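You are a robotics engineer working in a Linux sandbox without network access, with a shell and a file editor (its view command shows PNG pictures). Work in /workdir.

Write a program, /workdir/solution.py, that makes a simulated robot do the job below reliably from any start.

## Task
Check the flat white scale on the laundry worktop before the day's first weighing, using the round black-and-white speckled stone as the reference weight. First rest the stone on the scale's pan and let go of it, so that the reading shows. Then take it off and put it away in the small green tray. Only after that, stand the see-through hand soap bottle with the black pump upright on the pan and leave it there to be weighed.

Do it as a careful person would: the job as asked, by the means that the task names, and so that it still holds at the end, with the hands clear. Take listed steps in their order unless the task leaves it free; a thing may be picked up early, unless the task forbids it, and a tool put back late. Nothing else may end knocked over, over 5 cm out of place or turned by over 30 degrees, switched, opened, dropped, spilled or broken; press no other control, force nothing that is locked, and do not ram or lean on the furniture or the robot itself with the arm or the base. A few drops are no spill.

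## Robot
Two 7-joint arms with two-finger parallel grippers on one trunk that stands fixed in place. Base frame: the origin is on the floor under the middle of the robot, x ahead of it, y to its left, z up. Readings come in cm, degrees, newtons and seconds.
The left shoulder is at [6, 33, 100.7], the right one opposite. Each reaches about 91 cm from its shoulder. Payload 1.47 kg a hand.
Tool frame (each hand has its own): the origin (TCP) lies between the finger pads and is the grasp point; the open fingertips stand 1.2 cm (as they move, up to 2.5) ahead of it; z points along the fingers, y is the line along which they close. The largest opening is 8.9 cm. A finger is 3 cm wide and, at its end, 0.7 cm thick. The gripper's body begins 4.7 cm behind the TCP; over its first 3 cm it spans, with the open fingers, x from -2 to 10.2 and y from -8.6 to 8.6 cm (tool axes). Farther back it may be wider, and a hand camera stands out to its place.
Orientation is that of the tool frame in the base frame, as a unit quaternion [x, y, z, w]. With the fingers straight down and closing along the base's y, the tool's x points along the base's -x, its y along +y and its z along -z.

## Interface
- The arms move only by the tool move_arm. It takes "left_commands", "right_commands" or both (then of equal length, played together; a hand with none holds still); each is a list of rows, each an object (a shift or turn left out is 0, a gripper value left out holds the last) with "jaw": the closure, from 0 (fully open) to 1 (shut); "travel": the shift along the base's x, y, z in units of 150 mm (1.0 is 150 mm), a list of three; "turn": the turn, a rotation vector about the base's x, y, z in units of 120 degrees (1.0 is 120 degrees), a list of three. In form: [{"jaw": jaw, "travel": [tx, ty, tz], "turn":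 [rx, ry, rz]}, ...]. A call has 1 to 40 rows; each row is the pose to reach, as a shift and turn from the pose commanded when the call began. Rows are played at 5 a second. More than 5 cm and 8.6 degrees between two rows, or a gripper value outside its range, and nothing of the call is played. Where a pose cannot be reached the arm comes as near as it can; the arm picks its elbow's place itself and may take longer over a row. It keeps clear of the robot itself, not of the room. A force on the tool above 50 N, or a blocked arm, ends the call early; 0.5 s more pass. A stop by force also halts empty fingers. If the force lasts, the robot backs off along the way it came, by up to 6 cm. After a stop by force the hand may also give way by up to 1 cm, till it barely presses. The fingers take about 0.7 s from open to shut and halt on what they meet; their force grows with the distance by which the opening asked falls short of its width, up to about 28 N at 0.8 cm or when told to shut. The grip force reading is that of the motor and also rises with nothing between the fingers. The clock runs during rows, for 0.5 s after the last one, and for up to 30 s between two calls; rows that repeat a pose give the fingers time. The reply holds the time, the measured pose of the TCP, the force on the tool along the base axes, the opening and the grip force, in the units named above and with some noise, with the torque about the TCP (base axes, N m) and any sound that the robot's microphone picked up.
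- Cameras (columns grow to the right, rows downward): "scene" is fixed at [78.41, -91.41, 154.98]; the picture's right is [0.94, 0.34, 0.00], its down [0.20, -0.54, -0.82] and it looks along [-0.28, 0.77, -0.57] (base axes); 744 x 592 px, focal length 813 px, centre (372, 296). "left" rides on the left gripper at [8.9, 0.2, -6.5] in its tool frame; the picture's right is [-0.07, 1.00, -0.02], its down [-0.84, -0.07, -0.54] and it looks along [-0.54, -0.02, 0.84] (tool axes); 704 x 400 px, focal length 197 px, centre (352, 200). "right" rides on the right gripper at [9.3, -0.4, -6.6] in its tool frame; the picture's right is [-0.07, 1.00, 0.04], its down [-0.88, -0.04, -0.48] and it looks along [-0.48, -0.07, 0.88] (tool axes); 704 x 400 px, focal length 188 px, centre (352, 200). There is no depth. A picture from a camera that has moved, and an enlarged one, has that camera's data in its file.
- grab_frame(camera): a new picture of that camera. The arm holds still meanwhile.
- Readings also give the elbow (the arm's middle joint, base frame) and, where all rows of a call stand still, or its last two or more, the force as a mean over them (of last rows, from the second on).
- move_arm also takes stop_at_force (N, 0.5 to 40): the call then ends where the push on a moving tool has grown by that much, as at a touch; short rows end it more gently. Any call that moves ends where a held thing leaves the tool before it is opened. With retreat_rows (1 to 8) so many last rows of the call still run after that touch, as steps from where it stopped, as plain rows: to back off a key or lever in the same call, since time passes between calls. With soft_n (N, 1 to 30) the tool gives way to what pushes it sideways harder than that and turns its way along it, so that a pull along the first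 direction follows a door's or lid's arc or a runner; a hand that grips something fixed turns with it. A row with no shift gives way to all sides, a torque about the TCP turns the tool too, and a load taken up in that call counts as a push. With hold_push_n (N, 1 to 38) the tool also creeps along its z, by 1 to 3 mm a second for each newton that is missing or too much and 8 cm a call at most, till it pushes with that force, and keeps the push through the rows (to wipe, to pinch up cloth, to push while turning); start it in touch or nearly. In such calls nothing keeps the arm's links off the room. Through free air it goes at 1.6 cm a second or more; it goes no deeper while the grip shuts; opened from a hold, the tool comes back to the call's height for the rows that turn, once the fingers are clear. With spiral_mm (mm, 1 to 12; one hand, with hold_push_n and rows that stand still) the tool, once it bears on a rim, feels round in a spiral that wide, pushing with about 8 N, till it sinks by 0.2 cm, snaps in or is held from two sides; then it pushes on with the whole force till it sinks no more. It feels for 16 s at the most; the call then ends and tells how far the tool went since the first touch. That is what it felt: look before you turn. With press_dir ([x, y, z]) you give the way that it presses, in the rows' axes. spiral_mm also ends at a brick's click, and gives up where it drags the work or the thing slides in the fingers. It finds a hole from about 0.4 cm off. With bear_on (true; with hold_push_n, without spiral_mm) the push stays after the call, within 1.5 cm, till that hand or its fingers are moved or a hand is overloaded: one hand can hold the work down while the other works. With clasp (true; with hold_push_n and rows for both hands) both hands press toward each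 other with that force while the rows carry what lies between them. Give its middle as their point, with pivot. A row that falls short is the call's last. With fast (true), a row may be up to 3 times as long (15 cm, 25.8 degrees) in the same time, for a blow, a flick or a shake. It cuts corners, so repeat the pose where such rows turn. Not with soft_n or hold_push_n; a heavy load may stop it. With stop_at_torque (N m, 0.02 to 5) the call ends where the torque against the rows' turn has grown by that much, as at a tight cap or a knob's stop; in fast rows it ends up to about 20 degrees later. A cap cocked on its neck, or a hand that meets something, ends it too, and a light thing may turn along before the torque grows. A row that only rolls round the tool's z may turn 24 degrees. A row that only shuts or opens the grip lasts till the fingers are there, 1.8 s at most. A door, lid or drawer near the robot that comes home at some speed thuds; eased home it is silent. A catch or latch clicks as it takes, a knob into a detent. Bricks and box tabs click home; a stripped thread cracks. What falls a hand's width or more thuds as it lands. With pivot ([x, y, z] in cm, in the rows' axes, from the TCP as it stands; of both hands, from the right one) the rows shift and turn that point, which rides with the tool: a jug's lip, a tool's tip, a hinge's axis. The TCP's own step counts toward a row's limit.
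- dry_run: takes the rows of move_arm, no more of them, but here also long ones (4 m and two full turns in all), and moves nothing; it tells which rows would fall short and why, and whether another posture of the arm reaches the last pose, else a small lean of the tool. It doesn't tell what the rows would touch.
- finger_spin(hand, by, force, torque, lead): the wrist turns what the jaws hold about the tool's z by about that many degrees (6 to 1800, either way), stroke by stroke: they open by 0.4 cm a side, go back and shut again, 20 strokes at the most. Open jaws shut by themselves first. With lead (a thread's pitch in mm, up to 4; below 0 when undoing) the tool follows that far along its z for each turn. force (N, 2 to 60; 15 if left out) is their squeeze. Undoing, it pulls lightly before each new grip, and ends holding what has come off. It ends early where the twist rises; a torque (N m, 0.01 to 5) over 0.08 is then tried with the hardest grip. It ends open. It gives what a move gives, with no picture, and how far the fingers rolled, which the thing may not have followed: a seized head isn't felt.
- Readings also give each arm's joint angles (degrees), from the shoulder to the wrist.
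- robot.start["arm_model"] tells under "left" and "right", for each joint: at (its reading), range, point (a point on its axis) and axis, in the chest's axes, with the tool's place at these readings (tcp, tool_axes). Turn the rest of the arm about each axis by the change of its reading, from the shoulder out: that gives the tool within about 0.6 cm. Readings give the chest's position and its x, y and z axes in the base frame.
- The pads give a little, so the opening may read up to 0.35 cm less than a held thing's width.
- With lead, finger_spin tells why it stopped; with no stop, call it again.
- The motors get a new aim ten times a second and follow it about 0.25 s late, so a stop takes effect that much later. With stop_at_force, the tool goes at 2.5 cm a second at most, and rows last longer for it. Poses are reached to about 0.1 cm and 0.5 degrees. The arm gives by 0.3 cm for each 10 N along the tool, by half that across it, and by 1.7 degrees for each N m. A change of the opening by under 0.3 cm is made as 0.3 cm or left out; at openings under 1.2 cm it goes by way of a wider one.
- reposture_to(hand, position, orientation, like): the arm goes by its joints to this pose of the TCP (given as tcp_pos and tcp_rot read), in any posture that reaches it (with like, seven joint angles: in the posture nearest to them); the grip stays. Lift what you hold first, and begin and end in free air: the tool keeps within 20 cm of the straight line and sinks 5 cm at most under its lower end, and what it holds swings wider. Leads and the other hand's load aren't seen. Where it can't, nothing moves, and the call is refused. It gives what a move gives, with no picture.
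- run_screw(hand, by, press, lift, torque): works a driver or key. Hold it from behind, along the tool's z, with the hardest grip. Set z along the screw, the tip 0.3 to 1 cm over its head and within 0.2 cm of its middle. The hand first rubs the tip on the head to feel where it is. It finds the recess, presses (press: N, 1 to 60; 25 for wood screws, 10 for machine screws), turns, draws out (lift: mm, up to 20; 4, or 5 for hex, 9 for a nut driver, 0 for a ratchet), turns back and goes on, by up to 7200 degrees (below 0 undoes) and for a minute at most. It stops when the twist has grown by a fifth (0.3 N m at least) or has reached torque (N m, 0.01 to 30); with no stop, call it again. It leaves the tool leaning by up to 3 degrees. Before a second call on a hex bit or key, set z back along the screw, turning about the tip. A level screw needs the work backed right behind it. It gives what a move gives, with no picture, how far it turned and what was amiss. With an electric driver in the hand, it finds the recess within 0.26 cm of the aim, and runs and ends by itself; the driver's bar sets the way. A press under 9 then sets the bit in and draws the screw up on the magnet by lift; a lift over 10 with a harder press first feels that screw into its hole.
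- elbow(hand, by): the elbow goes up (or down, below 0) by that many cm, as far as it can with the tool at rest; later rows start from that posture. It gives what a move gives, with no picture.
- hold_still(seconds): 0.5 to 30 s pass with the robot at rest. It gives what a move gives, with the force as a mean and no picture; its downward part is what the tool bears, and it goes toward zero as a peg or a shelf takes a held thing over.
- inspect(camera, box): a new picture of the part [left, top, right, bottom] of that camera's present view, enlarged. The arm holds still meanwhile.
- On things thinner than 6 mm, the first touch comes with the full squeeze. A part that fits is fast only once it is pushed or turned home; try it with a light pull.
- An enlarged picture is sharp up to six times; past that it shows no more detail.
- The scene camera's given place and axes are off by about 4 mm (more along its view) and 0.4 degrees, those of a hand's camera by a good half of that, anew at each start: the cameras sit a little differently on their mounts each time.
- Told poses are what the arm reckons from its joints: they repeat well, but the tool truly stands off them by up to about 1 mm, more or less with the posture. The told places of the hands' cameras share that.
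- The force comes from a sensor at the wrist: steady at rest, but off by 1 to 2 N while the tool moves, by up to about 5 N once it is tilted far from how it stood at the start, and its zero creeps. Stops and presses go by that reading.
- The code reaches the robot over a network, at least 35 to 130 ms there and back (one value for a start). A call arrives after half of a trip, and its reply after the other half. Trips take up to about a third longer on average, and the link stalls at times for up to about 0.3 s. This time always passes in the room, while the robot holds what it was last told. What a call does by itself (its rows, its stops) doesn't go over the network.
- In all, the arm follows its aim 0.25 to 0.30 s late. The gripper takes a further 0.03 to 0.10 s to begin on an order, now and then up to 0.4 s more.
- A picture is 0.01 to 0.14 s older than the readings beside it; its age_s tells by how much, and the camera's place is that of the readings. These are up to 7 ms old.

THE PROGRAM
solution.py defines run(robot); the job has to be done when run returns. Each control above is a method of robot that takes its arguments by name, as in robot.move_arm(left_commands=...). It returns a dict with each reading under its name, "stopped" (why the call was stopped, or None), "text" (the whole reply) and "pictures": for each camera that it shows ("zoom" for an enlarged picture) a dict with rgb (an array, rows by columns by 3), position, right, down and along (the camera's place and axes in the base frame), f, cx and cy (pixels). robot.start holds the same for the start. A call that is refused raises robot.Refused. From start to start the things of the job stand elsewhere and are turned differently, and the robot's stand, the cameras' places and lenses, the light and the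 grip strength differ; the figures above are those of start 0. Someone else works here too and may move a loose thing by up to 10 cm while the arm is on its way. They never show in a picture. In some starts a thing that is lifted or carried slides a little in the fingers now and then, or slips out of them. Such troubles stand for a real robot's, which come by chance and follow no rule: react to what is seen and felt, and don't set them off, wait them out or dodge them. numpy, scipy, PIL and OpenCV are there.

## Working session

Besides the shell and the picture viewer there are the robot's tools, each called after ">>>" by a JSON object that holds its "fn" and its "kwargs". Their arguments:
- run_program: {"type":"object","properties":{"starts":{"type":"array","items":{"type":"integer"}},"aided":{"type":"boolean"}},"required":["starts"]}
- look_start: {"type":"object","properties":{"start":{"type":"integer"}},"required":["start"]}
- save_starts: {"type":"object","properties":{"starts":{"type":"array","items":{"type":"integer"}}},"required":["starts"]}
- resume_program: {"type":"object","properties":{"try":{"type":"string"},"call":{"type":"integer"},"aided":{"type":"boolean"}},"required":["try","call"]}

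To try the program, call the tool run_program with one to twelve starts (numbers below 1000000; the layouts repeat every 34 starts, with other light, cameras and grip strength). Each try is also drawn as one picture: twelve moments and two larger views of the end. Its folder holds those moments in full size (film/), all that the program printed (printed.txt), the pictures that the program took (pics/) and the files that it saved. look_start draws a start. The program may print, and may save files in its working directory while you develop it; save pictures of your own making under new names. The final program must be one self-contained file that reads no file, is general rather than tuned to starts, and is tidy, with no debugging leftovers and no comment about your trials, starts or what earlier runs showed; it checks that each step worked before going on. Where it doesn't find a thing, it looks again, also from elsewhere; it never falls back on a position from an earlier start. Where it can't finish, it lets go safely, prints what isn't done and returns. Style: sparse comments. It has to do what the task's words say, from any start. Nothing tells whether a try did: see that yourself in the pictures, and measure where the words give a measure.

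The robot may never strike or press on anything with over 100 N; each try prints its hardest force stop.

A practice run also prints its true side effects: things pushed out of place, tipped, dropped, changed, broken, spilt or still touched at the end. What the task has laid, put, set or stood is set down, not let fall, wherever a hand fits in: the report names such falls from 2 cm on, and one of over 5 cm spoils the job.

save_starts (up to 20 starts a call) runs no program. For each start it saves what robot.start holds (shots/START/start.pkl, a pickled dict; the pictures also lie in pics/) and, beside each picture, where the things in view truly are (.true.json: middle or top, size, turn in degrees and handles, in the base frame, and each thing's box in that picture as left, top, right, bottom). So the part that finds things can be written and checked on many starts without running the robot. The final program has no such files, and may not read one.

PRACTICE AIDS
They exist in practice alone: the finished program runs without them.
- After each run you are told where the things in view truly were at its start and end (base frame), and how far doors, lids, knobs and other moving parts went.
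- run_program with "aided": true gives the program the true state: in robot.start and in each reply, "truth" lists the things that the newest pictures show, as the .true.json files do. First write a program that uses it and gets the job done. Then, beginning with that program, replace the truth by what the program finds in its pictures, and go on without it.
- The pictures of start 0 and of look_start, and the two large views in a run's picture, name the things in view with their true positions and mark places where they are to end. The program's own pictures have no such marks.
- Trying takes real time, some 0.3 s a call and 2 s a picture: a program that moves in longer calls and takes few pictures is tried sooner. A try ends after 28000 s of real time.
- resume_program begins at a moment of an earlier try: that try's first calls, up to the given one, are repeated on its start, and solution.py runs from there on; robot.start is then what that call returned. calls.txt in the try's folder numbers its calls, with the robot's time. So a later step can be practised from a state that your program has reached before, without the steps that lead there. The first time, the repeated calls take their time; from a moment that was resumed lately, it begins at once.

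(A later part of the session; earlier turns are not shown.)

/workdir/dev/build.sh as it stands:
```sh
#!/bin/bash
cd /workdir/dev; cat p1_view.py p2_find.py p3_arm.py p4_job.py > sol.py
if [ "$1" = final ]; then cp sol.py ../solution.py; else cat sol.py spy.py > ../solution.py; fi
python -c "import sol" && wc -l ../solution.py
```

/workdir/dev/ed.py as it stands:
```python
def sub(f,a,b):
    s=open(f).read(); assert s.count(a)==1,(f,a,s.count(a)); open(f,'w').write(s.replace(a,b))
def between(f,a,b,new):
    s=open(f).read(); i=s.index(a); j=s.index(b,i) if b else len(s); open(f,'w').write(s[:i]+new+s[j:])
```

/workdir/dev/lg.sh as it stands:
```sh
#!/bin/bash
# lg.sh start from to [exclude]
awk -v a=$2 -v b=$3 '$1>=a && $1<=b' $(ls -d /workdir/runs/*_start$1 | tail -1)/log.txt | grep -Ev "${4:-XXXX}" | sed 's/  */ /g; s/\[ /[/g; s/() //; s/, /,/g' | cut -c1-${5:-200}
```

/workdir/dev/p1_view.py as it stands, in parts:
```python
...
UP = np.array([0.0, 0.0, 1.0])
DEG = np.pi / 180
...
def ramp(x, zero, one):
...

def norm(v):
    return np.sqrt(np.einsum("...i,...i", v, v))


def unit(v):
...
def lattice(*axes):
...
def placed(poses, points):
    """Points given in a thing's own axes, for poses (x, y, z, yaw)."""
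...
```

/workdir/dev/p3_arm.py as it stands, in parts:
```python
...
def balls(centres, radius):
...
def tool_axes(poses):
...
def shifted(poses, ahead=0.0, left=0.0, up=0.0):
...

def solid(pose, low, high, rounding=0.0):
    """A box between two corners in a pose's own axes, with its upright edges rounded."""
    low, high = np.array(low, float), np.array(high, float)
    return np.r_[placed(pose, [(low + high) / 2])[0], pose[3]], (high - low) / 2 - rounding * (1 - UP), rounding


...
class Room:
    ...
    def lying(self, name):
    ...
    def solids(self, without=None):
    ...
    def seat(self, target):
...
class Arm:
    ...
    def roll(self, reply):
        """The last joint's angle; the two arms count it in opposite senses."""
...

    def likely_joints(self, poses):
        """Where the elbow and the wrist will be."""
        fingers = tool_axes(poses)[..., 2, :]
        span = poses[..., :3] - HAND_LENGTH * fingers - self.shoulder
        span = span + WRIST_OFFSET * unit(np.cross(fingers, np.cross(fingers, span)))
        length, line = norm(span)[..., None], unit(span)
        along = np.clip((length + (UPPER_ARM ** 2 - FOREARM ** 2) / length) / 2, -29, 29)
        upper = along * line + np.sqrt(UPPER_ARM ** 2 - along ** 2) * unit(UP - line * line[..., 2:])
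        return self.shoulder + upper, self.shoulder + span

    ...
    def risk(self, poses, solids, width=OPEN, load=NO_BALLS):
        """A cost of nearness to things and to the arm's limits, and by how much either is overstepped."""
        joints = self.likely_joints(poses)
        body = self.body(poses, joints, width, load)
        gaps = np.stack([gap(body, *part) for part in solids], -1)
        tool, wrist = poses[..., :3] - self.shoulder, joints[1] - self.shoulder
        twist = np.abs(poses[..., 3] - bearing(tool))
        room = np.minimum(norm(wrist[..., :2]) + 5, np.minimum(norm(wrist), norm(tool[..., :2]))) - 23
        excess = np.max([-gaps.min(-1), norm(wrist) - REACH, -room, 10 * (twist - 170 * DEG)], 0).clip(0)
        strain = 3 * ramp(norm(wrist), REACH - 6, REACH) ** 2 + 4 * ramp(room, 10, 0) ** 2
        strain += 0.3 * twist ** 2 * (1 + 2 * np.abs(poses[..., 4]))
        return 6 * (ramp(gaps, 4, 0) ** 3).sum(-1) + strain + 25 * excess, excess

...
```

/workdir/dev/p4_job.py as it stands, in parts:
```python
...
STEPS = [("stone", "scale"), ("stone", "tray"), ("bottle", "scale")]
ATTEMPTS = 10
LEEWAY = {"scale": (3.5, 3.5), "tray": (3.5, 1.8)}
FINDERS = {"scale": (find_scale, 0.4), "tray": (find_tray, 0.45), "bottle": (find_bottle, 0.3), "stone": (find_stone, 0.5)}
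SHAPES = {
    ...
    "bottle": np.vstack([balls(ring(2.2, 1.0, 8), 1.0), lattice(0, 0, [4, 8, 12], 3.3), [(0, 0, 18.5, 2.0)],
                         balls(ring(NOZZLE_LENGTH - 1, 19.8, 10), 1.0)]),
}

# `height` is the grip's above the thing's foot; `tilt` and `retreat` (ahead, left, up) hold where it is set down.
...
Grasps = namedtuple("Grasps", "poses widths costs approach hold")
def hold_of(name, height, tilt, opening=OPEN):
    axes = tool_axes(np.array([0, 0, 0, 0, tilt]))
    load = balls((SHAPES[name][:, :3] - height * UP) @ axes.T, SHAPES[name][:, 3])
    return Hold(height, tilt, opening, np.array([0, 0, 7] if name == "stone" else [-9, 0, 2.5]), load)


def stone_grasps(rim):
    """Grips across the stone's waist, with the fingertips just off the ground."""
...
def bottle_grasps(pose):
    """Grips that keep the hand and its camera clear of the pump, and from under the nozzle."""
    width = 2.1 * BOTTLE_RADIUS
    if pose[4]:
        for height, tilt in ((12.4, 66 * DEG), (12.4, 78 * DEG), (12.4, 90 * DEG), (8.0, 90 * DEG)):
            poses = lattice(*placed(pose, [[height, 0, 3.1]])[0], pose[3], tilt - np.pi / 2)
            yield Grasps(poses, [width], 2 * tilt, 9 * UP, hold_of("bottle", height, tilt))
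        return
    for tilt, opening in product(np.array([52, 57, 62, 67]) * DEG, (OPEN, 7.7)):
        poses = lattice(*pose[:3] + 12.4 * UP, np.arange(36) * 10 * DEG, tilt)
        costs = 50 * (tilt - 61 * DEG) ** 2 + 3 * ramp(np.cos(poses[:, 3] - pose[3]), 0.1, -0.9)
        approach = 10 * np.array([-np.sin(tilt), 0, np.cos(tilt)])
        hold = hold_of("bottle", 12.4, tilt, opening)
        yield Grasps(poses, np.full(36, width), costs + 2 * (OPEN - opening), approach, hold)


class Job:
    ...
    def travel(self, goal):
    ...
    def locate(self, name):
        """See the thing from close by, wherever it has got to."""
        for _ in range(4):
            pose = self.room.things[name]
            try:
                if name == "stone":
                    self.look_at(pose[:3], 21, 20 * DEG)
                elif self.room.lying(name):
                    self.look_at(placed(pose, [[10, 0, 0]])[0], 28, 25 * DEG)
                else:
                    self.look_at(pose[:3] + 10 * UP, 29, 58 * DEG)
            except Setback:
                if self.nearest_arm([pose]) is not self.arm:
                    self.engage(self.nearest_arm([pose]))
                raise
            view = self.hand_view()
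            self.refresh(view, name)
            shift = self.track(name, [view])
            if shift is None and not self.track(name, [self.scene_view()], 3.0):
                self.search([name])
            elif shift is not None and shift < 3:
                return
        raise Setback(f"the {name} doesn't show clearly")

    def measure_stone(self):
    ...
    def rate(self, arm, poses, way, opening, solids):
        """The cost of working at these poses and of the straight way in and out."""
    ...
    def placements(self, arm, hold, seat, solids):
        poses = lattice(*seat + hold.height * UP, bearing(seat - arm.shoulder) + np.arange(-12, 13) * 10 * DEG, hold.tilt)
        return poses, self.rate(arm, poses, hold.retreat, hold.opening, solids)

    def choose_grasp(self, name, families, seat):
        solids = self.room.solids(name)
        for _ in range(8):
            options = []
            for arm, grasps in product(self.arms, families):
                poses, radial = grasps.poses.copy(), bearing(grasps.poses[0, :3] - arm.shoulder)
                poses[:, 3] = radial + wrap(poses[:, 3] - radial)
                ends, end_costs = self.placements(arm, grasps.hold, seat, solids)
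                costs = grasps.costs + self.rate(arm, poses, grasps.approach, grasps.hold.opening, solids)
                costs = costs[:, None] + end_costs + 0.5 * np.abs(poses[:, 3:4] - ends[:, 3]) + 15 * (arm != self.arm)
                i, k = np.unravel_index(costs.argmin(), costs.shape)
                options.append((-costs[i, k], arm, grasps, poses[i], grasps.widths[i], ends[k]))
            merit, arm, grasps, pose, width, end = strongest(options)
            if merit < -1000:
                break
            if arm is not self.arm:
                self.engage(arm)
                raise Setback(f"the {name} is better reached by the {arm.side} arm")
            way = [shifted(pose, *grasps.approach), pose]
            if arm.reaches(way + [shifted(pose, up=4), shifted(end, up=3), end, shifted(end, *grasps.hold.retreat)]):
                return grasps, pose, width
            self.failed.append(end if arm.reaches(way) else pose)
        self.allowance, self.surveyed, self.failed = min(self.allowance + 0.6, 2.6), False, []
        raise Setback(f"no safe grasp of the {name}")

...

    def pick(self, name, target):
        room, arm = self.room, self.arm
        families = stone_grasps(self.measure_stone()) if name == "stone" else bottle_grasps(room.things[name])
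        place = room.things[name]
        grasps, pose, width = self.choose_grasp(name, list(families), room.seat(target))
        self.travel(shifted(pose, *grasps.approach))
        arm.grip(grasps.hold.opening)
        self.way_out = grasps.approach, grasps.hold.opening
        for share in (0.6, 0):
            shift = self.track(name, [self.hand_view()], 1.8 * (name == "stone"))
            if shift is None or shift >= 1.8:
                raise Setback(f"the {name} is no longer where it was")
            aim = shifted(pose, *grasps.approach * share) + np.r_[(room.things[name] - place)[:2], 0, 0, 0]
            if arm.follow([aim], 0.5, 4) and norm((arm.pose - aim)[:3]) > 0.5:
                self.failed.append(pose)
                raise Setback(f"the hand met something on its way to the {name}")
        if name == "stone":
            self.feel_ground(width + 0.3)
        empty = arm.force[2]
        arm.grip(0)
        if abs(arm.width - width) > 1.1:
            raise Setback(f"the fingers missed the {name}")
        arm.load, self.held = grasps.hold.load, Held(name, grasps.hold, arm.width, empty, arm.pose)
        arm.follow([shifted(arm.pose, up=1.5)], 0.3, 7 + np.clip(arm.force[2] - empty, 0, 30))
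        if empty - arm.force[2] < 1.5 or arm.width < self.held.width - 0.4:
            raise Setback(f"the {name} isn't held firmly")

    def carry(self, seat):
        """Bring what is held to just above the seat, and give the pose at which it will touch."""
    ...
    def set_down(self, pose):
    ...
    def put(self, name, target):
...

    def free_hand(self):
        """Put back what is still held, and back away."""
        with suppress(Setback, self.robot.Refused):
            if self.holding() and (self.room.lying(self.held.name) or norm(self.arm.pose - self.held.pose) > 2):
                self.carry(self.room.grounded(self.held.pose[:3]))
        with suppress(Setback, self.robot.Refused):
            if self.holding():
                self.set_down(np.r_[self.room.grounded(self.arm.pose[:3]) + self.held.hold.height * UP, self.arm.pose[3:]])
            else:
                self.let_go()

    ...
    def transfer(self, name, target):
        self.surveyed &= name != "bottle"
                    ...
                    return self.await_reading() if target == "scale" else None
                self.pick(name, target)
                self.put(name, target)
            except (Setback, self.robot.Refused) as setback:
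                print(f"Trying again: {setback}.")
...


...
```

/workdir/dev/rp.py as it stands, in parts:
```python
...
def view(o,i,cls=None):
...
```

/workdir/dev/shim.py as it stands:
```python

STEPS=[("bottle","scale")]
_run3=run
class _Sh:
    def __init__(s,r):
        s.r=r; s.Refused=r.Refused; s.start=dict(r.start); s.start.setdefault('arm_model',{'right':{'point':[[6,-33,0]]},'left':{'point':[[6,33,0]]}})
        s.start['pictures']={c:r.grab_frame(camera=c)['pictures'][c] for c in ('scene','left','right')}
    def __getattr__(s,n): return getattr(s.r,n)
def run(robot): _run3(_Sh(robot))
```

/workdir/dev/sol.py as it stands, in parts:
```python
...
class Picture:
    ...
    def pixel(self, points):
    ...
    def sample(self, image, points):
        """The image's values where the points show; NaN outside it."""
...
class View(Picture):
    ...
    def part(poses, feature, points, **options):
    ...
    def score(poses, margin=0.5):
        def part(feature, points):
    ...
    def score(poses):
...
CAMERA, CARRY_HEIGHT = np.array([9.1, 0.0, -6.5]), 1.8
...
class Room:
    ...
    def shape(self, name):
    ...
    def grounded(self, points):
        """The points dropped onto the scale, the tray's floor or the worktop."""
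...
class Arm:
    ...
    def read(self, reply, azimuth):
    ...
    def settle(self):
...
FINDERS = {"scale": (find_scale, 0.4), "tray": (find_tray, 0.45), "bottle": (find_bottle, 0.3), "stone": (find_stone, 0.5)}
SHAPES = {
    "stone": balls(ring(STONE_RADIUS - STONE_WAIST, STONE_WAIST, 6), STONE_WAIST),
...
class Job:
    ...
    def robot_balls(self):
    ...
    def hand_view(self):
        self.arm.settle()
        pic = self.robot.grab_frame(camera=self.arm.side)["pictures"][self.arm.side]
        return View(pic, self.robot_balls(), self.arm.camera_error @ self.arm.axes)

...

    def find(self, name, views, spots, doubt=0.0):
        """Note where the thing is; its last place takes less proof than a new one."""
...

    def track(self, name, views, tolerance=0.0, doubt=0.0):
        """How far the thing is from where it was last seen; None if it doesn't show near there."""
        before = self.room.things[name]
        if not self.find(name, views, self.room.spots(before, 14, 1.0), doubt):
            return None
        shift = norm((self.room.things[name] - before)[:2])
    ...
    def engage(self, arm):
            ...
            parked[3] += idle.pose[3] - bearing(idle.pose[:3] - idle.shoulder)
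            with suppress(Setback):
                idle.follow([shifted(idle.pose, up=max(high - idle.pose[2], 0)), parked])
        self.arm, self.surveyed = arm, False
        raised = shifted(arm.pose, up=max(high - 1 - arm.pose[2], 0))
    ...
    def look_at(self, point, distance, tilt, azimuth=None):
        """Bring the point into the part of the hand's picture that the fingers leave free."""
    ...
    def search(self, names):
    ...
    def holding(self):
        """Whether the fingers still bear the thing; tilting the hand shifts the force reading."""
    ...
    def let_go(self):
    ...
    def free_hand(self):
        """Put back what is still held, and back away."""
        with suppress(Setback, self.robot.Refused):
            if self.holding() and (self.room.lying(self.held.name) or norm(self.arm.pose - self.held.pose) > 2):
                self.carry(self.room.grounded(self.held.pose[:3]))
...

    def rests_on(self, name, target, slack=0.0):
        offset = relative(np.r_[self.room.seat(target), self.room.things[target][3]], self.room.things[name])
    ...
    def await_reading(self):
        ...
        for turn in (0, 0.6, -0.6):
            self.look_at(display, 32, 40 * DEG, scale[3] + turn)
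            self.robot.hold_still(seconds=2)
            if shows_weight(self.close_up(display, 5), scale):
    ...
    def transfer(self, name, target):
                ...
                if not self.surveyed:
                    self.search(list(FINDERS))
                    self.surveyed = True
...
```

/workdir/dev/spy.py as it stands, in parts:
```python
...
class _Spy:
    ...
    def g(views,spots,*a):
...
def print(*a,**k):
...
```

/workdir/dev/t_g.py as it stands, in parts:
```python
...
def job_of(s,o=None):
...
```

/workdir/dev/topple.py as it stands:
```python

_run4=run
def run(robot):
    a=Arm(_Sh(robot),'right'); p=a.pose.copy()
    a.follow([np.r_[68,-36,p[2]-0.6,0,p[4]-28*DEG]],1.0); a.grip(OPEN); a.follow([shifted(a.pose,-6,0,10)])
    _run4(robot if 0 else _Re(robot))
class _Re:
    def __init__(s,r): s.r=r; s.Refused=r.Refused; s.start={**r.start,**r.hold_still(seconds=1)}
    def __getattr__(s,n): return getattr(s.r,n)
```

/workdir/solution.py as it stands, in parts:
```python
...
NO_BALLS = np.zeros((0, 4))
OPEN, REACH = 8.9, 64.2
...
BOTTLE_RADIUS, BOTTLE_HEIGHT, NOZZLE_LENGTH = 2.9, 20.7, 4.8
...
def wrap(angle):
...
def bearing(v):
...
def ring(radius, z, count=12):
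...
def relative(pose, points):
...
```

```bash
cd /workdir/dev; cat > /tmp/e.py <<'E'
from ed import *
sub('p1_view.py','''def norm(v):
    return np.sqrt(np.einsum("...i,...i", v, v))
''','''def dot(a, b):
    return np.einsum("...i,...i", a, b)


def norm(v):
    return np.sqrt(dot(v, v))
''')
sub('p3_arm.py','''        return 6 * (ramp(gaps, 4, 0) ** 3).sum(-1) + strain + 25 * excess, excess''','''        strain += wrist_strain(unit(joints[1] - joints[0]), tool_axes(poses)[..., 2, :])
        return 6 * (ramp(gaps, 4, 0) ** 3).sum(-1) + strain + 25 * excess, excess''')
sub('p3_arm.py','''def solid(pose''','''def wrist_strain(forearm, fingers):
    """A straight wrist, or one bent upward, makes the forearm spin and the elbow swing."""
    side = unit(np.cross(forearm, UP))
    down = dot(fingers, np.cross(forearm, side)) - 0.22
    return ramp(np.hypot(dot(fingers, side), down.clip(0)), 0.4, 0) ** 2 * (2.5 - 10 * down.clip(-1, 0))


def solid(pose''')
between('p4_job.py','        for height, tilt in ((12.4','    for tilt, opening in','''        for tilt in np.array([60, 66, 74, 82, 90]) * DEG:
            poses = lattice(*placed(pose, [[BOTTLE_GRIP, 0, 3.1]])[0], pose[3], tilt - np.pi / 2)
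            yield Grasps(poses, [width], 20 * (tilt - 66 * DEG) ** 2, 9 * UP, hold_of("bottle", BOTTLE_GRIP, tilt))
        return
''')
sub('p4_job.py','pose[:3] + 12.4 * UP','pose[:3] + BOTTLE_GRIP * UP'); sub('p4_job.py','"bottle", 12.4, tilt','"bottle", BOTTLE_GRIP, tilt')
sub('p4_job.py','ATTEMPTS = 10\n','ATTEMPTS = 10\nBOTTLE_GRIP = 12.4\n')
E
PYTHONPATH=. python /tmp/e.py; ./build.sh;  cat shim.py topple.py >> ../solution.py
```

```text
1197 ../solution.py
```

>>> {"fn": "resume_program", "kwargs": {"try": "028_start31", "call": 157, "aided": true}}

```text
start 31: the program ran to its end; ended at 509 s after 302 calls; force stops 0; side effects: soap bottle tipped; soap bottle was dropped, not set down; hand soap bottle was let fall 7 cm into its place; picture: runs/032_start31/film.png
truly, at the start (base frame, cm): massage stone middle [56.5, 0.7, 92.4], turned -86.0 degrees; bench scale pan top [72.4, -21.0, 92.0], turned -113.0 degrees; trinket tray middle [81.5, 5.7, 91.0], turned -177.0 degrees; hand soap bottle middle [74.9, -39.0, 99.4], turned -131.0 degrees; press dial middle [64.8, 53.7, 93.7], turned to 0.0 degrees (shut 0.0, open 180.0); bench scale tare button middle [60.6, -22.0, 92.1], slid to -0.0 (shut 0.0, open 0.2)
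truly, at the end (base frame, cm): massage stone middle [82.0, 5.6, 92.8], turned -99.0 degrees; bench scale pan top [72.4, -21.0, 92.0], turned -113.0 degrees; trinket tray middle [81.5, 5.7, 91.0], turned -177.0 degrees; hand soap bottle middle [73.6, -39.7, 93.1], turned -82.0 degrees; shampoo canister tap middle [80.4, -50.2, 111.7], turned to 0.0 degrees (shut 0.0, open 90.0); refill beaker middle [59.6, -47.2, 94.0], turned 85.0 degrees; hand soap pump middle [84.4, -38.4, 94.1], slid to -0.0 (shut 0.0, open 1.1); bench scale tare button middle [60.6, -22.0, 92.1], slid to -0.0 (shut 0.0, open 0.2); bench scale middle [70.7, -20.3, 91.1], turned -113.0 degrees; refill beaker middle [58.0, -67.1, 94.0], turned 85.0 degrees
truly, parts that move: press dial turns from 0 (shut) to 180 (open) degrees: 0 at the start, 0 to 0 on the way, 0 at the end; bench scale tare button slides from 0 (shut) to 2 (open) mm: -0 at the start, -0 to -0 on the way, -0 at the end; hand soap pump slides from 0 (shut) to 11 (open) mm: -0 at the start, -0 to -0 on the way, -0 at the end; shampoo canister tap turns from 0 (shut) to 90 (open) degrees: 0 at the start, 0 to 0 on the way, 0 at the end; shower gel canister tap turns from 0 (shut) to 90 (open) degrees: 0 at the start, 0 to 0 on the way, 0 at the end
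Trying again: no safe grasp of the bottle.
Trying again: no safe grasp of the bottle.
Trying again: no safe grasp of the bottle.
Trying again: no safe grasp of the bottle.
Trying again: no safe grasp of the bottle.
Trying again: no safe grasp of the bottle.
Trying again: no safe grasp of the bottle.
Trying again: no safe grasp of the bottle.
Trying again: no safe grasp of the bottle.
Trying again: no safe grasp of the bottle.
Giving up: too many setbacks.
Not done: bottle to the scale
```

```bash
cd /workdir/dev; python sm.py | cut -c1-600;  ./lg.sh 31 235 530 'find' 135 | grep -A30 GRASP | head -32
```

```text
31 508.9s @208.7GAP -5.3 2 7 elbow off 6 @237.5 no safe grasp of the bottle. @267.4 no safe grasp of the bottle. @297.3 no safe grasp of the bottle. @327.1 no safe grasp of the bottle. @356.9 no safe grasp of the bottle. @386.4 no safe grasp of the bottle. @415.5 no safe grasp of the bottle. @444.5 no safe grasp of the bottle. @475.3 no safe grasp of the bottle. @506.1 no safe grasp of the bottle. @508.9 Giving up: too many setbacks. @508.9 Not done: bottle to the scale
```

```bash
cd /workdir/dev; mkdir -p bak2; cp p?_*.py spy.py bak2/; cat > /tmp/e.py <<'E'
from ed import *
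f='p4_job.py'
sub(f,'''                         balls(ring(NOZZLE_LENGTH - 1, 19.8, 10), 1.0)]),
''','''                         balls(ring(NOZZLE_LENGTH - 1, 19.8, 10), 1.0)]),
    "fallen bottle": lattice(np.arange(-7, 12, 3.5), 0, BOTTLE_RADIUS, BOTTLE_RADIUS),
''')
sub(f,'''np.array([0, 0, 7] if name == "stone" else [-9, 0, 2.5])''','''np.array([-9, 0, 2.5] if name == "bottle" else [0, 0, 7])''')
between(f,'''    width = 2.1 * BOTTLE_RADIUS''','    for tilt, opening in','''    if pose[4]:
        for tilt in np.array([60, 66, 74]) * DEG:
            poses = lattice(*placed(pose, [[BOTTLE_GRIP, 0, BOTTLE_RADIUS]])[0], pose[3], tilt - np.pi / 2)
            yield Grasps(poses, [BOTTLE_WIDTH], 0, 9 * UP, hold_of("bottle", BOTTLE_GRIP, tilt))
        return
''')
sub(f,'np.full(36, width), costs + 2 * (OPEN - opening), approach, hold)\n','''np.full(36, BOTTLE_WIDTH), costs + 2 * (OPEN - opening), approach, hold)


def fallen_grasps(pose):
    """Grips that move the bottle as it lies."""
    for along, tilt in product((6, 8), np.array([0, 20, 40, 52]) * DEG):
        poses = lattice(*placed(pose, [[along, 0, BOTTLE_RADIUS]])[0], pose[3], tilt)
        yield Grasps(poses, [BOTTLE_WIDTH], tilt, 7 * UP, hold_of("fallen bottle", BOTTLE_RADIUS, tilt))
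''')
sub(f,'BOTTLE_GRIP = 12.4\n','BOTTLE_GRIP, BOTTLE_WIDTH = 12.4, 6.1\n')
between(f,'        poses = lattice(*seat + hold.height','        return poses, self.rate','''        """A seat with a fourth entry also sets the azimuth."""
        azimuths = seat[3] if len(seat) > 3 else bearing(seat - arm.shoulder) + np.arange(-12, 13) * 10 * DEG
        poses = lattice(*seat[:3] + hold.height * UP, azimuths, hold.tilt)
''')
between(f,'    def pick(','        self.travel(shifted(pose, *grasps','''    def pick(self, name, families, seat):
        room, arm, place = self.room, self.arm, self.room.things[name]
        grasps, pose, width = self.choose_grasp(name, list(families), seat)
''')
sub(f,'''    def free_hand(self):''','''    def handier_place(self):
        """Where to lay the fallen bottle so that it can be stood up; None if it will do as it lies."""
        room, arm, hold = self.room, self.arm, hold_of("bottle", BOTTLE_GRIP, 66 * DEG)
        bottle = room.things["bottle"]
        spots, now = room.spots(bottle, 40, 3.0), shifted(bottle[:4], BOTTLE_GRIP)
        spots = spots[relative(room.worktop, spots)[:, 0] > 8]
        places = np.vstack([now] + [np.c_[spots, np.full(len(spots), yaw)] for yaw in np.arange(18) * 20 * DEG])
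        poses = arm.untwisted(np.c_[shifted(places, up=BOTTLE_RADIUS + 0.6), np.full(len(places), hold.tilt - np.pi / 2)])
        costs = arm.risk(poses, room.solids("bottle"), OPEN, hold.load)[0] + 0.1 * norm((places - now)[:, :2])
        if costs[0] > costs.min() + 8:
            return shifted(poses[costs.argmin(), :4], 7 - BOTTLE_GRIP, up=-BOTTLE_RADIUS - 0.6)

    def free_hand(self):''')
sub(f,'''                self.pick(name, target)
                self.put(name, target)
''','''                pose = self.room.things[name]
                if self.room.lying(name) and (place := self.handier_place()) is not None:
                    self.pick(name, fallen_grasps(pose), place)
                    self.set_down(self.carry(place))
                    continue
                grasps = stone_grasps(self.measure_stone()) if name == "stone" else bottle_grasps(pose)
                self.pick(name, grasps, self.room.seat(target))
                self.put(name, target)
''')
sub(f,'''                poses, radial = grasps.poses.copy(), bearing(grasps.poses[0, :3] - arm.shoulder)
                poses[:, 3] = radial + wrap(poses[:, 3] - radial)
''','''                poses = arm.untwisted(grasps.poses)
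''')
sub('p3_arm.py','''    def likely_joints(''','''    def untwisted(self, poses):
        """The same poses with the azimuths that need the least roll."""
        radial = bearing(poses[:, :3] - self.shoulder)
        return np.c_[poses[:, :3], radial + wrap(poses[:, 3] - radial), poses[:, 4]]

    def likely_joints(''')
E
PYTHONPATH=. python /tmp/e.py; ./build.sh;  cat shim.py topple.py >> ../solution.py; python - <<'E'
from t_g import *
for s in (31,4):
    j=job_of(s); j.arm=j.arms[1]; t=time.time(); p=j.handier_place(); b=j.room.things['bottle']; print(b,p,np.degrees(p[3]),time.time()-t)
    S=j.room.solids('bottle')
    print([(round(float(j.rate(j.arm,j.arm.untwisted(g.poses),g.approach,OPEN,S)[0])),round(float(j.placements(j.arm,g.hold,p,S)[1][0]))) for g in fallen_grasps(b)])
E
```

```text
1226 ../solution.py
[ 64.6 -40.6  90.2   0.1   1. ] [ 70.2 -49.4  90.2   1.4] 80.0 0.26578855514526367
[(2, 1030), (1, 19), (9, 12), (1046, 1035), (5, 1030), (1, 19), (4, 12), (1030, 1035)]
[ 40.6 -69.3  91.1   4.5   1. ] [ 39.1 -76.   91.1   0.3] 20.00000000000001 0.23025774955749512
[(1026, 2), (3, 3), (2, 5), (2, 7), (1051, 2), (10, 3), (2, 5), (3, 7)]
```

```bash
cd /workdir/dev; cat > /tmp/e.py <<'E'
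from ed import *
f='p4_job.py'
between(f,'        room, arm, hold = self.room, self.arm, hold_of','    def free_hand','''        room, arm, now = self.room, self.arm, shifted(self.room.things["bottle"][:4], 7)
        spots = room.spots(now, 35, 3.0)
        spots = spots[relative(room.worktop, spots)[:, 0] > 8]
        places = np.vstack([now] + [np.c_[spots, np.full(len(spots), yaw)] for yaw in np.arange(18) * 20 * DEG])
        places, costs = arm.untwisted(np.c_[places, np.zeros(len(places))]), 0.1 * norm((places - now)[:, :2])
        for ahead, up, tilt in ((0, 4, 20 * DEG), (BOTTLE_GRIP - 7, 4, -24 * DEG), (BOTTLE_GRIP - 7, 12, -24 * DEG)):
            load = NO_BALLS if ahead else hold_of("fallen bottle", BOTTLE_RADIUS, tilt).load
            costs += arm.risk(shifted(places, ahead, 0, up) + [0, 0, 0, 0, tilt], room.solids("bottle"), OPEN, load)[0]
        return places[costs.argmin(), :4] if costs[0] > costs.min() + 12 else None

''')
E
PYTHONPATH=. python /tmp/e.py; ./build.sh;  cat shim.py topple.py >> ../solution.py; python - <<'E'
from t_g import *
for s in (31,4):
    j=job_of(s); j.arm=j.arms[1]; t=time.time(); p=j.handier_place(); b=j.room.things['bottle']; print(b,p,np.degrees(p[3]),time.time()-t)
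    S=j.room.solids('bottle')
    print([(round(float(j.rate(j.arm,j.arm.untwisted(g.poses),g.approach,OPEN,S)[0])),round(float(j.placements(j.arm,g.hold,p,S)[1][0]))) for g in fallen_grasps(b)])
E
```

```text
1226 ../solution.py
[ 64.6 -40.6  90.2   0.1   1. ] [ 57.  -31.   90.2  -0.7] -40.00000000000003 0.49849796295166016
[(2, 2), (1, 3), (9, 3), (1046, 3), (5, 2), (1, 3), (4, 3), (1030, 3)]
[ 40.6 -69.3  91.1   4.5   1. ] [ 39.9 -74.5  91.1   0.3] 20.000000000000004 0.4926915168762207
[(1026, 2), (3, 2), (2, 3), (2, 6), (1051, 2), (10, 2), (2, 3), (3, 6)]
```

>>> {"fn": "resume_program", "kwargs": {"try": "028_start31", "call": 157, "aided": true}}

```text
start 31: the program ran to its end; ended at 331 s after 105 calls; force stops 0; side effects: none; picture: runs/033_start31/film.png
truly, at the start (base frame, cm): massage stone middle [56.5, 0.7, 92.4], turned -86.0 degrees; bench scale pan top [72.4, -21.0, 92.0], turned -113.0 degrees; trinket tray middle [81.5, 5.7, 91.0], turned -177.0 degrees; hand soap bottle middle [74.9, -39.0, 99.4], turned -131.0 degrees; press dial middle [64.8, 53.7, 93.7], turned to 0.0 degrees (shut 0.0, open 180.0); bench scale tare button middle [60.6, -22.0, 92.1], slid to -0.0 (shut 0.0, open 0.2)
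truly, at the end (base frame, cm): massage stone middle [82.0, 5.6, 92.8], turned -99.0 degrees; bench scale pan top [72.4, -21.0, 92.0], turned -113.0 degrees; trinket tray middle [81.5, 5.7, 91.0], turned -177.0 degrees; hand soap bottle middle [72.4, -20.8, 101.2], turned -59.0 degrees; hand soap pump middle [71.7, -21.5, 112.0], slid to -0.0 (shut 0.0, open 1.1); bench scale tare button middle [60.7, -21.9, 92.1], slid to -0.0 (shut 0.0, open 0.2); bench scale middle [70.7, -20.2, 91.1], turned -113.0 degrees; refill beaker middle [59.6, -47.2, 94.0], turned 85.0 degrees
truly, parts that move: press dial turns from 0 (shut) to 180 (open) degrees: 0 at the start, 0 to 0 on the way, 0 at the end; bench scale tare button slides from 0 (shut) to 2 (open) mm: -0 at the start, -0 to -0 on the way, -0 at the end; hand soap pump slides from 0 (shut) to 11 (open) mm: -0 at the start, -0 to -0 on the way, -0 at the end; shampoo canister tap turns from 0 (shut) to 90 (open) degrees: 0 at the start, 0 to 0 on the way, 0 at the end; shower gel canister tap turns from 0 (shut) to 90 (open) degrees: 0 at the start, 0 to 0 on the way, 0 at the end; laundry unit third top drawer slides from 0 (shut) to 390 (open) mm: 0 at the start, 0 to 0 on the way, 0 at the end
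Done.
```

```bash
cd /workdir/dev; python sm.py | cut -c1-600;  ./lg.sh 31 235 530 'find|route' 135 | grep -E "TRUE|stopped|GRASP" | head -24
```

```text
31 330.7s @208.6GAP -5.2 2 7 elbow off 5 G(az-2 t0 r1.7) @265.2GAP 0.4 20 7 elbow off 22 G(az-41 t-16 r2.2) @330.7 Done.
236.3 GRASP [70.6 -39. 93.2 -2. 0. ] w 6.10 h 2.90 o 8.9 rate [1.7]
249.1 TRUE hand soap bottle [73.5,-39.6,93.1] -92.0 90 [90.0,96.1]
250.8 TRUE hand soap bottle [73.5,-39.7,94.5] -92.0 90 [91.5,97.5]
258.9 TRUE hand soap bottle [59.1,-31.0,96.6] -129.0 90 [93.6,99.6]
262.8 TRUE hand soap bottle [59.1,-31.0,93.1] -130.0 90 [90.1,96.1]
262.8 move r 21 [56.7 -29. 93.3] F [0.3,0.1,-2.6] w 5.63 q [73 51 -91 107 52 80 9] stopped in row 17 (right hand): the force on the too
276.3 GRASP [61.6 -33.3 93.2 -40.6 -16. ] w 6.10 h 12.40 o 8.9 rate [2.2]
292.2 TRUE hand soap bottle [59.0,-31.1,94.5] -131.0 89 [91.5,97.6]
300.2 TRUE hand soap bottle [64.6,-31.1,101.0] -118.0 45 [92.4,109.5]
300.2 move r 27 [66.7 -32.2 103.4] F [-1.6,0.5,-3.6] w 5.72 q [122 -22 -106 102 -49 56 62] stopped in row 14 (right hand): the force on
308.1 TRUE hand soap bottle [72.3,-20.7,102.9] -58.0 0 [93.8,112.1]
313.4 TRUE hand soap bottle [72.3,-20.7,101.2] -58.0 0 [92.0,110.4]
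313.4 move r 14 [72.3 -20.8 104.5] F [-2.0,1.3,-3.8] w 5.72 q [118 -61 -99 102 -131 5 69] stopped in row 10 (right hand): the force on 
```

```bash
cd /workdir/dev; ./build.sh;  cat shim.py >> ../solution.py
```

```text
1226 ../solution.py
```

>>> {"fn": "resume_program", "kwargs": {"try": "017_start4", "call": 174, "aided": true}}

```text
start 4: the program ran to its end; ended at 348 s after 97 calls; force stops 0; side effects: none; picture: runs/034_start4/film.png
truly, at the start (base frame, cm): massage stone middle [48.6, -33.7, 93.1], turned 178.0 degrees; bench scale pan top [41.3, -53.8, 92.7], turned -139.0 degrees; trinket tray middle [62.6, -38.1, 91.7], turned -44.0 degrees; hand soap bottle middle [37.7, -74.2, 100.0], turned 132.0 degrees; bench scale tare button middle [30.3, -49.6, 92.8], slid to -0.0 (shut 0.0, open 0.2); bench scale middle [40.1, -52.5, 91.8], turned -139.0 degrees; hand soap pump middle [38.2, -73.3, 110.9], slid to -0.0 (shut 0.0, open 1.1); refill beaker middle [25.8, -68.9, 94.6], turned 17.0 degrees
truly, at the end (base frame, cm): massage stone middle [61.8, -39.3, 93.5], turned -112.0 degrees; bench scale pan top [41.3, -53.8, 92.7], turned -139.0 degrees; trinket tray middle [62.6, -38.1, 91.7], turned -44.0 degrees; hand soap bottle middle [42.4, -53.4, 101.8], turned -150.0 degrees; hand soap pump middle [41.7, -52.7, 112.7], slid to -0.0 (shut 0.0, open 1.1); bench scale tare button middle [30.3, -49.6, 92.8], slid to -0.0 (shut 0.0, open 0.2); bench scale middle [40.1, -52.5, 91.8], turned -139.0 degrees; refill beaker middle [25.8, -68.9, 94.6], turned 17.0 degrees
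truly, parts that move: bench scale tare button slides from 0 (shut) to 2 (open) mm: -0 at the start, -0 to -0 on the way, -0 at the end; hand soap pump slides from 0 (shut) to 11 (open) mm: -0 at the start, -0 to -0 on the way, -0 at the end; shampoo canister tap turns from 0 (shut) to 90 (open) degrees: 0 at the start, 0 to 0 on the way, 0 at the end; laundry unit third top drawer slides from 0 (shut) to 390 (open) mm: 0 at the start, 0 to 0 on the way, 0 at the end; shower gel canister tap turns from 0 (shut) to 90 (open) degrees: 0 at the start, 0 to 0 on the way, 0 at the end
Done.
```

```bash
cd /workdir/dev; python sm.py | cut -c1-600;  ./lg.sh 4 235 530 'find|route' 135 | grep -E "TRUE|stopped|GRASP" | head -24
```

```text
4 348.0s @213.2GAP 0.2 2 7 elbow off 3 G(az-103 t20 r3.) G(az21 t-24 r2.) @348.0 Done.
246.2 GRASP [38.9 -75.1 94. -103.2 20. ] w 6.10 h 2.90 o 8.9 rate [3.]
260.9 TRUE hand soap bottle [38.3,-78.2,93.7] 4.0 90 [90.7,96.8]
262.7 TRUE hand soap bottle [38.3,-78.2,95.2] -8.0 90 [92.2,98.2]
273.9 TRUE hand soap bottle [43.3,-73.2,96.7] 21.0 101 [92.1,101.4]
277.1 TRUE hand soap bottle [43.2,-73.2,94.5] 20.0 97 [90.6,98.4]
277.1 move r 21 [39.9 -74.5 95.1] F [-0.3,0.0,-3.3] w 5.66 q [-70 10 12 109 21 57 -88] stopped in row 13 (right hand): the force on the
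280.2 TRUE hand soap bottle [43.3,-73.2,93.7] -162.0 90 [90.7,96.7]
280.2 move r 11 [40. -74.5 94.1] F [-0.1,-0.5,-1.8] w 5.66 q [-69 11 12 110 21 55 -88] stopped in row 7 (right hand): the force on the 
293.6 GRASP [46.5 -72.2 94. 20.9 -24. ] w 6.10 h 12.40 o 8.9 rate [2.]
309.1 TRUE hand soap bottle [43.3,-73.4,93.7] -105.0 90 [90.7,96.7]
311.0 TRUE hand soap bottle [43.3,-73.4,95.2] -108.0 90 [92.2,98.2]
323.2 TRUE hand soap bottle [41.9,-53.6,103.7] -150.0 3 [94.4,113.0]
328.7 TRUE hand soap bottle [42.0,-53.6,101.9] -150.0 3 [92.6,111.2]
328.7 move r 14 [41.6 -53.8 105.3] F [0.0,-0.2,-3.5] w 5.73 q [-78 -18 14 139 71 82 -121] stopped in row 10 (right hand): the force on 
330.7 TRUE hand soap bottle [42.4,-53.4,101.8] -150.0 0 [92.7,111.0]
```

```bash
cd /workdir/dev; for f in p1_view.py p2_find.py p3_arm.py p4_job.py; do awk -v f=$f 'length>120{print f":"NR": "$0}' $f; done; python - <<'E'
import re,ast,collections
s=open('sol.py').read(); t=ast.parse(s); c=collections.Counter(re.findall(r'[A-Za-z_]\w*',s))
names={n.name for n in ast.walk(t) if isinstance(n,(ast.FunctionDef,ast.ClassDef))}|{n.id for n in ast.walk(t) if isinstance(n,ast.Name) and isinstance(n.ctx,ast.Store)}|{n.attr for n in ast.walk(t) if isinstance(n,ast.Attribute) and isinstance(n.ctx,ast.Store)}|{a.name for n in ast.walk(t) if isinstance(n,ast.ImportFrom) for a in n.names}
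print([n for n in names if c[n]<2])
for f in ast.walk(t):
    if isinstance(f,ast.FunctionDef):
        st={n.id for n in ast.walk(f) if isinstance(n,ast.Name) and isinstance(n.ctx,ast.Store)}|{a.arg for a in f.args.args}; ld={n.id for n in ast.walk(f) if isinstance(n,ast.Name) and isinstance(n.ctx,ast.Load)}
        if st-ld-{'_','self'}: print(f.name,st-ld)
E
grep -n "#" sol.py | grep -v -- "-----"
```

```text
p2_find.py:160:         return part(poses, "dark", inner, unseen=0.0) - 0.8 * part(poses, "dark", outer, unseen=0.0) + 0.15 * score(poses)
p2_find.py:235:     cells = np.dstack([*np.meshgrid(np.arange(3, 38, 0.25), lateral + np.arange(-35, 35, 0.25)), np.full((280, 140), rise)])
p4_job.py:9: FINDERS = {"scale": (find_scale, 0.4), "tray": (find_tray, 0.45), "bottle": (find_bottle, 0.3), "stone": (find_stone, 0.5)}
p4_job.py:91:         at_start = mounted.apply(self.arm.axes @ (point - self.arm.pose[:3])) + self.robot.start[f"{self.arm.side}_tcp_pos"]
p4_job.py:166:         options = lattice(np.arange(-8, 9) * 15 * DEG, np.arange(-1, 3) * 10 * DEG, np.arange(-1, 2) * 10 * DEG, [0.9, 1, 1.15])
p4_job.py:414:                 self.set_down(np.r_[self.room.grounded(self.arm.pose[:3]) + self.held.hold.height * UP, self.arm.pose[3:]])
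['run']
446:# A tool pose is (x, y, z, azimuth, tilt): the fingers point down and lean by the tilt toward the
447:# azimuth, which is also the camera's side. Moving bodies are sets of balls (x, y, z, radius).
520:                 solid(self.worktop, (10, -300, 52), (100, 300, 200))]  # wall cabinets with a door ajar
708:# `height` is the grip's above the thing's foot; `tilt` and `retreat` (ahead, left, up) hold where it is set down.
```

```bash
cd /workdir/dev; cat > /tmp/e.py <<'E'
from ed import *
f='p2_find.py'
sub(f,'''        return part(poses, "dark", inner, unseen=0.0) - 0.8 * part(poses, "dark", outer, unseen=0.0) + 0.15 * score(poses)''','''        edge = part(poses, "dark", inner, unseen=0.0) - 0.8 * part(poses, "dark", outer, unseen=0.0)
        return edge + 0.15 * score(poses)''')
sub(f,'''    cells = np.dstack([*np.meshgrid(np.arange(3, 38, 0.25), lateral + np.arange(-35, 35, 0.25)), np.full((280, 140), rise)])
    tone = view.sample(view.tone, placed(worktop, cells))''','''    ahead, left = np.meshgrid(np.arange(3, 38, 0.25), lateral + np.arange(-35, 35, 0.25))
    tone = view.sample(view.tone, placed(worktop, np.dstack([ahead, left, np.full_like(ahead, rise)])))''')
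f='p4_job.py'
between(f,'FINDERS = {','SHAPES =','''FINDERS = {  # with the least score that counts as found
    "scale": (find_scale, 0.4),
    "tray": (find_tray, 0.45),
    "bottle": (find_bottle, 0.3),
    "stone": (find_stone, 0.5),
}
''')
between(f,'''        self.arm.settle()
        pic = self.robot.start''','    def find(','''        arm, start = self.arm, self.robot.start
        arm.settle()
        pic, turned = start["pictures"][arm.side], Rotation.from_quat(start[f"{arm.side}_tcp_rot"])
        # The camera rides on the hand, so its first picture tells where the point shows now.
        point = turned.apply(arm.axes @ (point - arm.pose[:3])) + start[f"{arm.side}_tcp_pos"]
        size = np.array(pic["rgb"].shape[1::-1])
        half = size * min(pic["f"] * radius / norm(point - pic["position"]) / size[1], 0.49)
        centre = np.clip(Picture(pic).pixel(point), half + 1, size - half - 1)
        zoom = self.robot.inspect(camera=arm.side, box=np.r_[centre - half, centre + half].astype(int).tolist())
        return Picture(zoom["pictures"]["zoom"], self.robot_balls(), arm.camera_error @ arm.axes)

''')
sub(f,'''        options = lattice(np.arange(-8, 9) * 15 * DEG, np.arange(-1, 3) * 10 * DEG, np.arange(-1, 2) * 10 * DEG, [0.9, 1, 1.15])
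        poses = np.c_[np.zeros((len(options), 3)), options[:, :2] + [radial, tilt]]
        sight = tool_axes(poses - np.outer(options[:, 2] + 20 * DEG, [0, 0, 0, 0, 1]))[:, 2]
        poses[:, :3] = point - distance * options[:, 3:] * sight - CAMERA @ tool_axes(poses)
        cost, excess = self.arm.risk(poses, self.room.solids())
        cost += 1.5 * (poses[:, 3] - azimuth) ** 2 + 20 * ((options[:, 1] - options[:, 2]) ** 2 + options[:, 2] ** 2)
        cost += 40 * (options[:, 3] - 1) ** 2
''','''        turn, lean, aim, stretch = lattice(np.arange(-8, 9) * 15 * DEG, np.arange(-1, 3) * 10 * DEG,
                                           np.arange(-1, 2) * 10 * DEG, [0.9, 1, 1.15]).T
        poses = np.c_[np.zeros((len(turn), 3)), radial + turn, tilt + lean]
        sight = tool_axes(poses - np.outer(aim + 20 * DEG, [0, 0, 0, 0, 1]))[:, 2]
        poses[:, :3] = point - distance * stretch[:, None] * sight - CAMERA @ tool_axes(poses)
        cost, excess = self.arm.risk(poses, self.room.solids())
        cost += 1.5 * (poses[:, 3] - azimuth) ** 2 + 20 * ((lean - aim) ** 2 + aim ** 2) + 40 * (stretch - 1) ** 2
''')
between(f,'''        with suppress(Setback, self.robot.Refused):
            if self.holding() and''','    def rests_on','''        arm, held, grounded = self.arm, self.held, self.room.grounded
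        with suppress(Setback, self.robot.Refused):
            if self.holding() and (self.room.lying(held.name) or norm(arm.pose - held.pose) > 2):
                self.carry(grounded(held.pose[:3]))
        with suppress(Setback, self.robot.Refused):
            if self.holding():
                self.set_down(np.r_[grounded(arm.pose[:3]) + held.hold.height * UP, arm.pose[3:]])
            else:
                self.let_go()

''')
sub(f,'''            self.look_at(display, 32, 40 * DEG, scale[3] + turn)
''','''            with suppress(Setback):
                self.look_at(display, 32, 40 * DEG, scale[3] + turn)
''')
sub(f,'self.search(list(FINDERS))','self.search(list(FINDERS) if name == "stone" else [name, target])')
sub(f,'''        before = self.room.things[name]
        if not self.find(name, views, self.room.spots(before, 14, 1.0), doubt):''','''        before = self.room.things[name]
        spots = self.room.spots(before, 14, 1.0)
        if not len(spots) or not self.find(name, views, spots, doubt):''')
E
PYTHONPATH=. python /tmp/e.py; ./build.sh; awk 'length>120' sol.py
```

```text
1236 ../solution.py
```

>>> {"fn": "run_program", "kwargs": {"starts": [1026], "aided": true}}

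```text
start 1026: the program ran to its end; ended at 229 s after 179 calls; force stops 0; side effects: none; picture: runs/035_start1026/film.png
truly, at the start (base frame, cm): massage stone middle [50.0, 13.4, 92.3], turned -3.0 degrees; bench scale pan top [65.6, -5.9, 91.9], turned -103.0 degrees; trinket tray middle [71.5, 14.0, 90.9], turned 121.0 degrees; hand soap bottle middle [73.9, -26.3, 99.2], turned 158.0 degrees; bench scale tare button middle [54.2, -8.9, 92.0], slid to -0.0 (shut 0.0, open 0.2); refill beaker middle [60.6, -36.4, 93.8], turned 92.0 degrees; hand soap pump middle [74.0, -25.3, 110.1], slid to -0.0 (shut 0.0, open 1.1); bench scale middle [63.8, -5.5, 91.0], turned -103.0 degrees
truly, at the end (base frame, cm): massage stone middle [71.7, 14.0, 92.7], turned 37.0 degrees; bench scale pan top [65.6, -5.9, 91.9], turned -103.0 degrees; trinket tray middle [71.5, 14.0, 90.9], turned 121.0 degrees; hand soap bottle middle [65.4, -6.0, 101.0], turned 172.0 degrees; hand soap pump middle [65.2, -5.1, 111.9], slid to -0.0 (shut 0.0, open 1.1); bench scale tare button middle [54.2, -8.9, 92.0], slid to -0.0 (shut 0.0, open 0.2); bench scale middle [63.8, -5.5, 91.0], turned -103.0 degrees; refill beaker middle [60.6, -36.4, 93.8], turned 92.0 degrees; press dial middle [55.0, 64.5, 93.6], turned to 0.0 degrees (shut 0.0, open 180.0)
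truly, parts that move: bench scale tare button slides from 0 (shut) to 2 (open) mm: -0 at the start, -0 to -0 on the way, -0 at the end; hand soap pump slides from 0 (shut) to 11 (open) mm: -0 at the start, -0 to -0 on the way, -0 at the end; press dial turns from 0 (shut) to 180 (open) degrees: 0 at the start, 0 to 0 on the way, 0 at the end; shower gel canister tap turns from 0 (shut) to 90 (open) degrees: 0 at the start, 0 to 0 on the way, 0 at the end; shampoo canister tap turns from 0 (shut) to 90 (open) degrees: 0 at the start, 0 to 0 on the way, 0 at the end; laundry unit third top drawer slides from 0 (shut) to 390 (open) mm: 0 at the start, 0 to 0 on the way, 0 at the end; laundry unit third third drawer slides from 0 (shut) to 390 (open) mm: 0 at the start, 0 to 0 on the way, 0 at the end
Done.
```

```bash
cd /workdir/dev; ls ../runs | tail -3; ./build.sh; tail -3 ../solution.py | cut -c1-80
```

```text
033_start31
034_start4
035_start1026
1236 ../solution.py
    finally:
        room=vars(_J[0].room) if _J and hasattr(_J[0],'room') else None
        _pk.dump(dict(L=_L,F=_F,truth=list(_ALL.values()),room=room),open('spy.p
```

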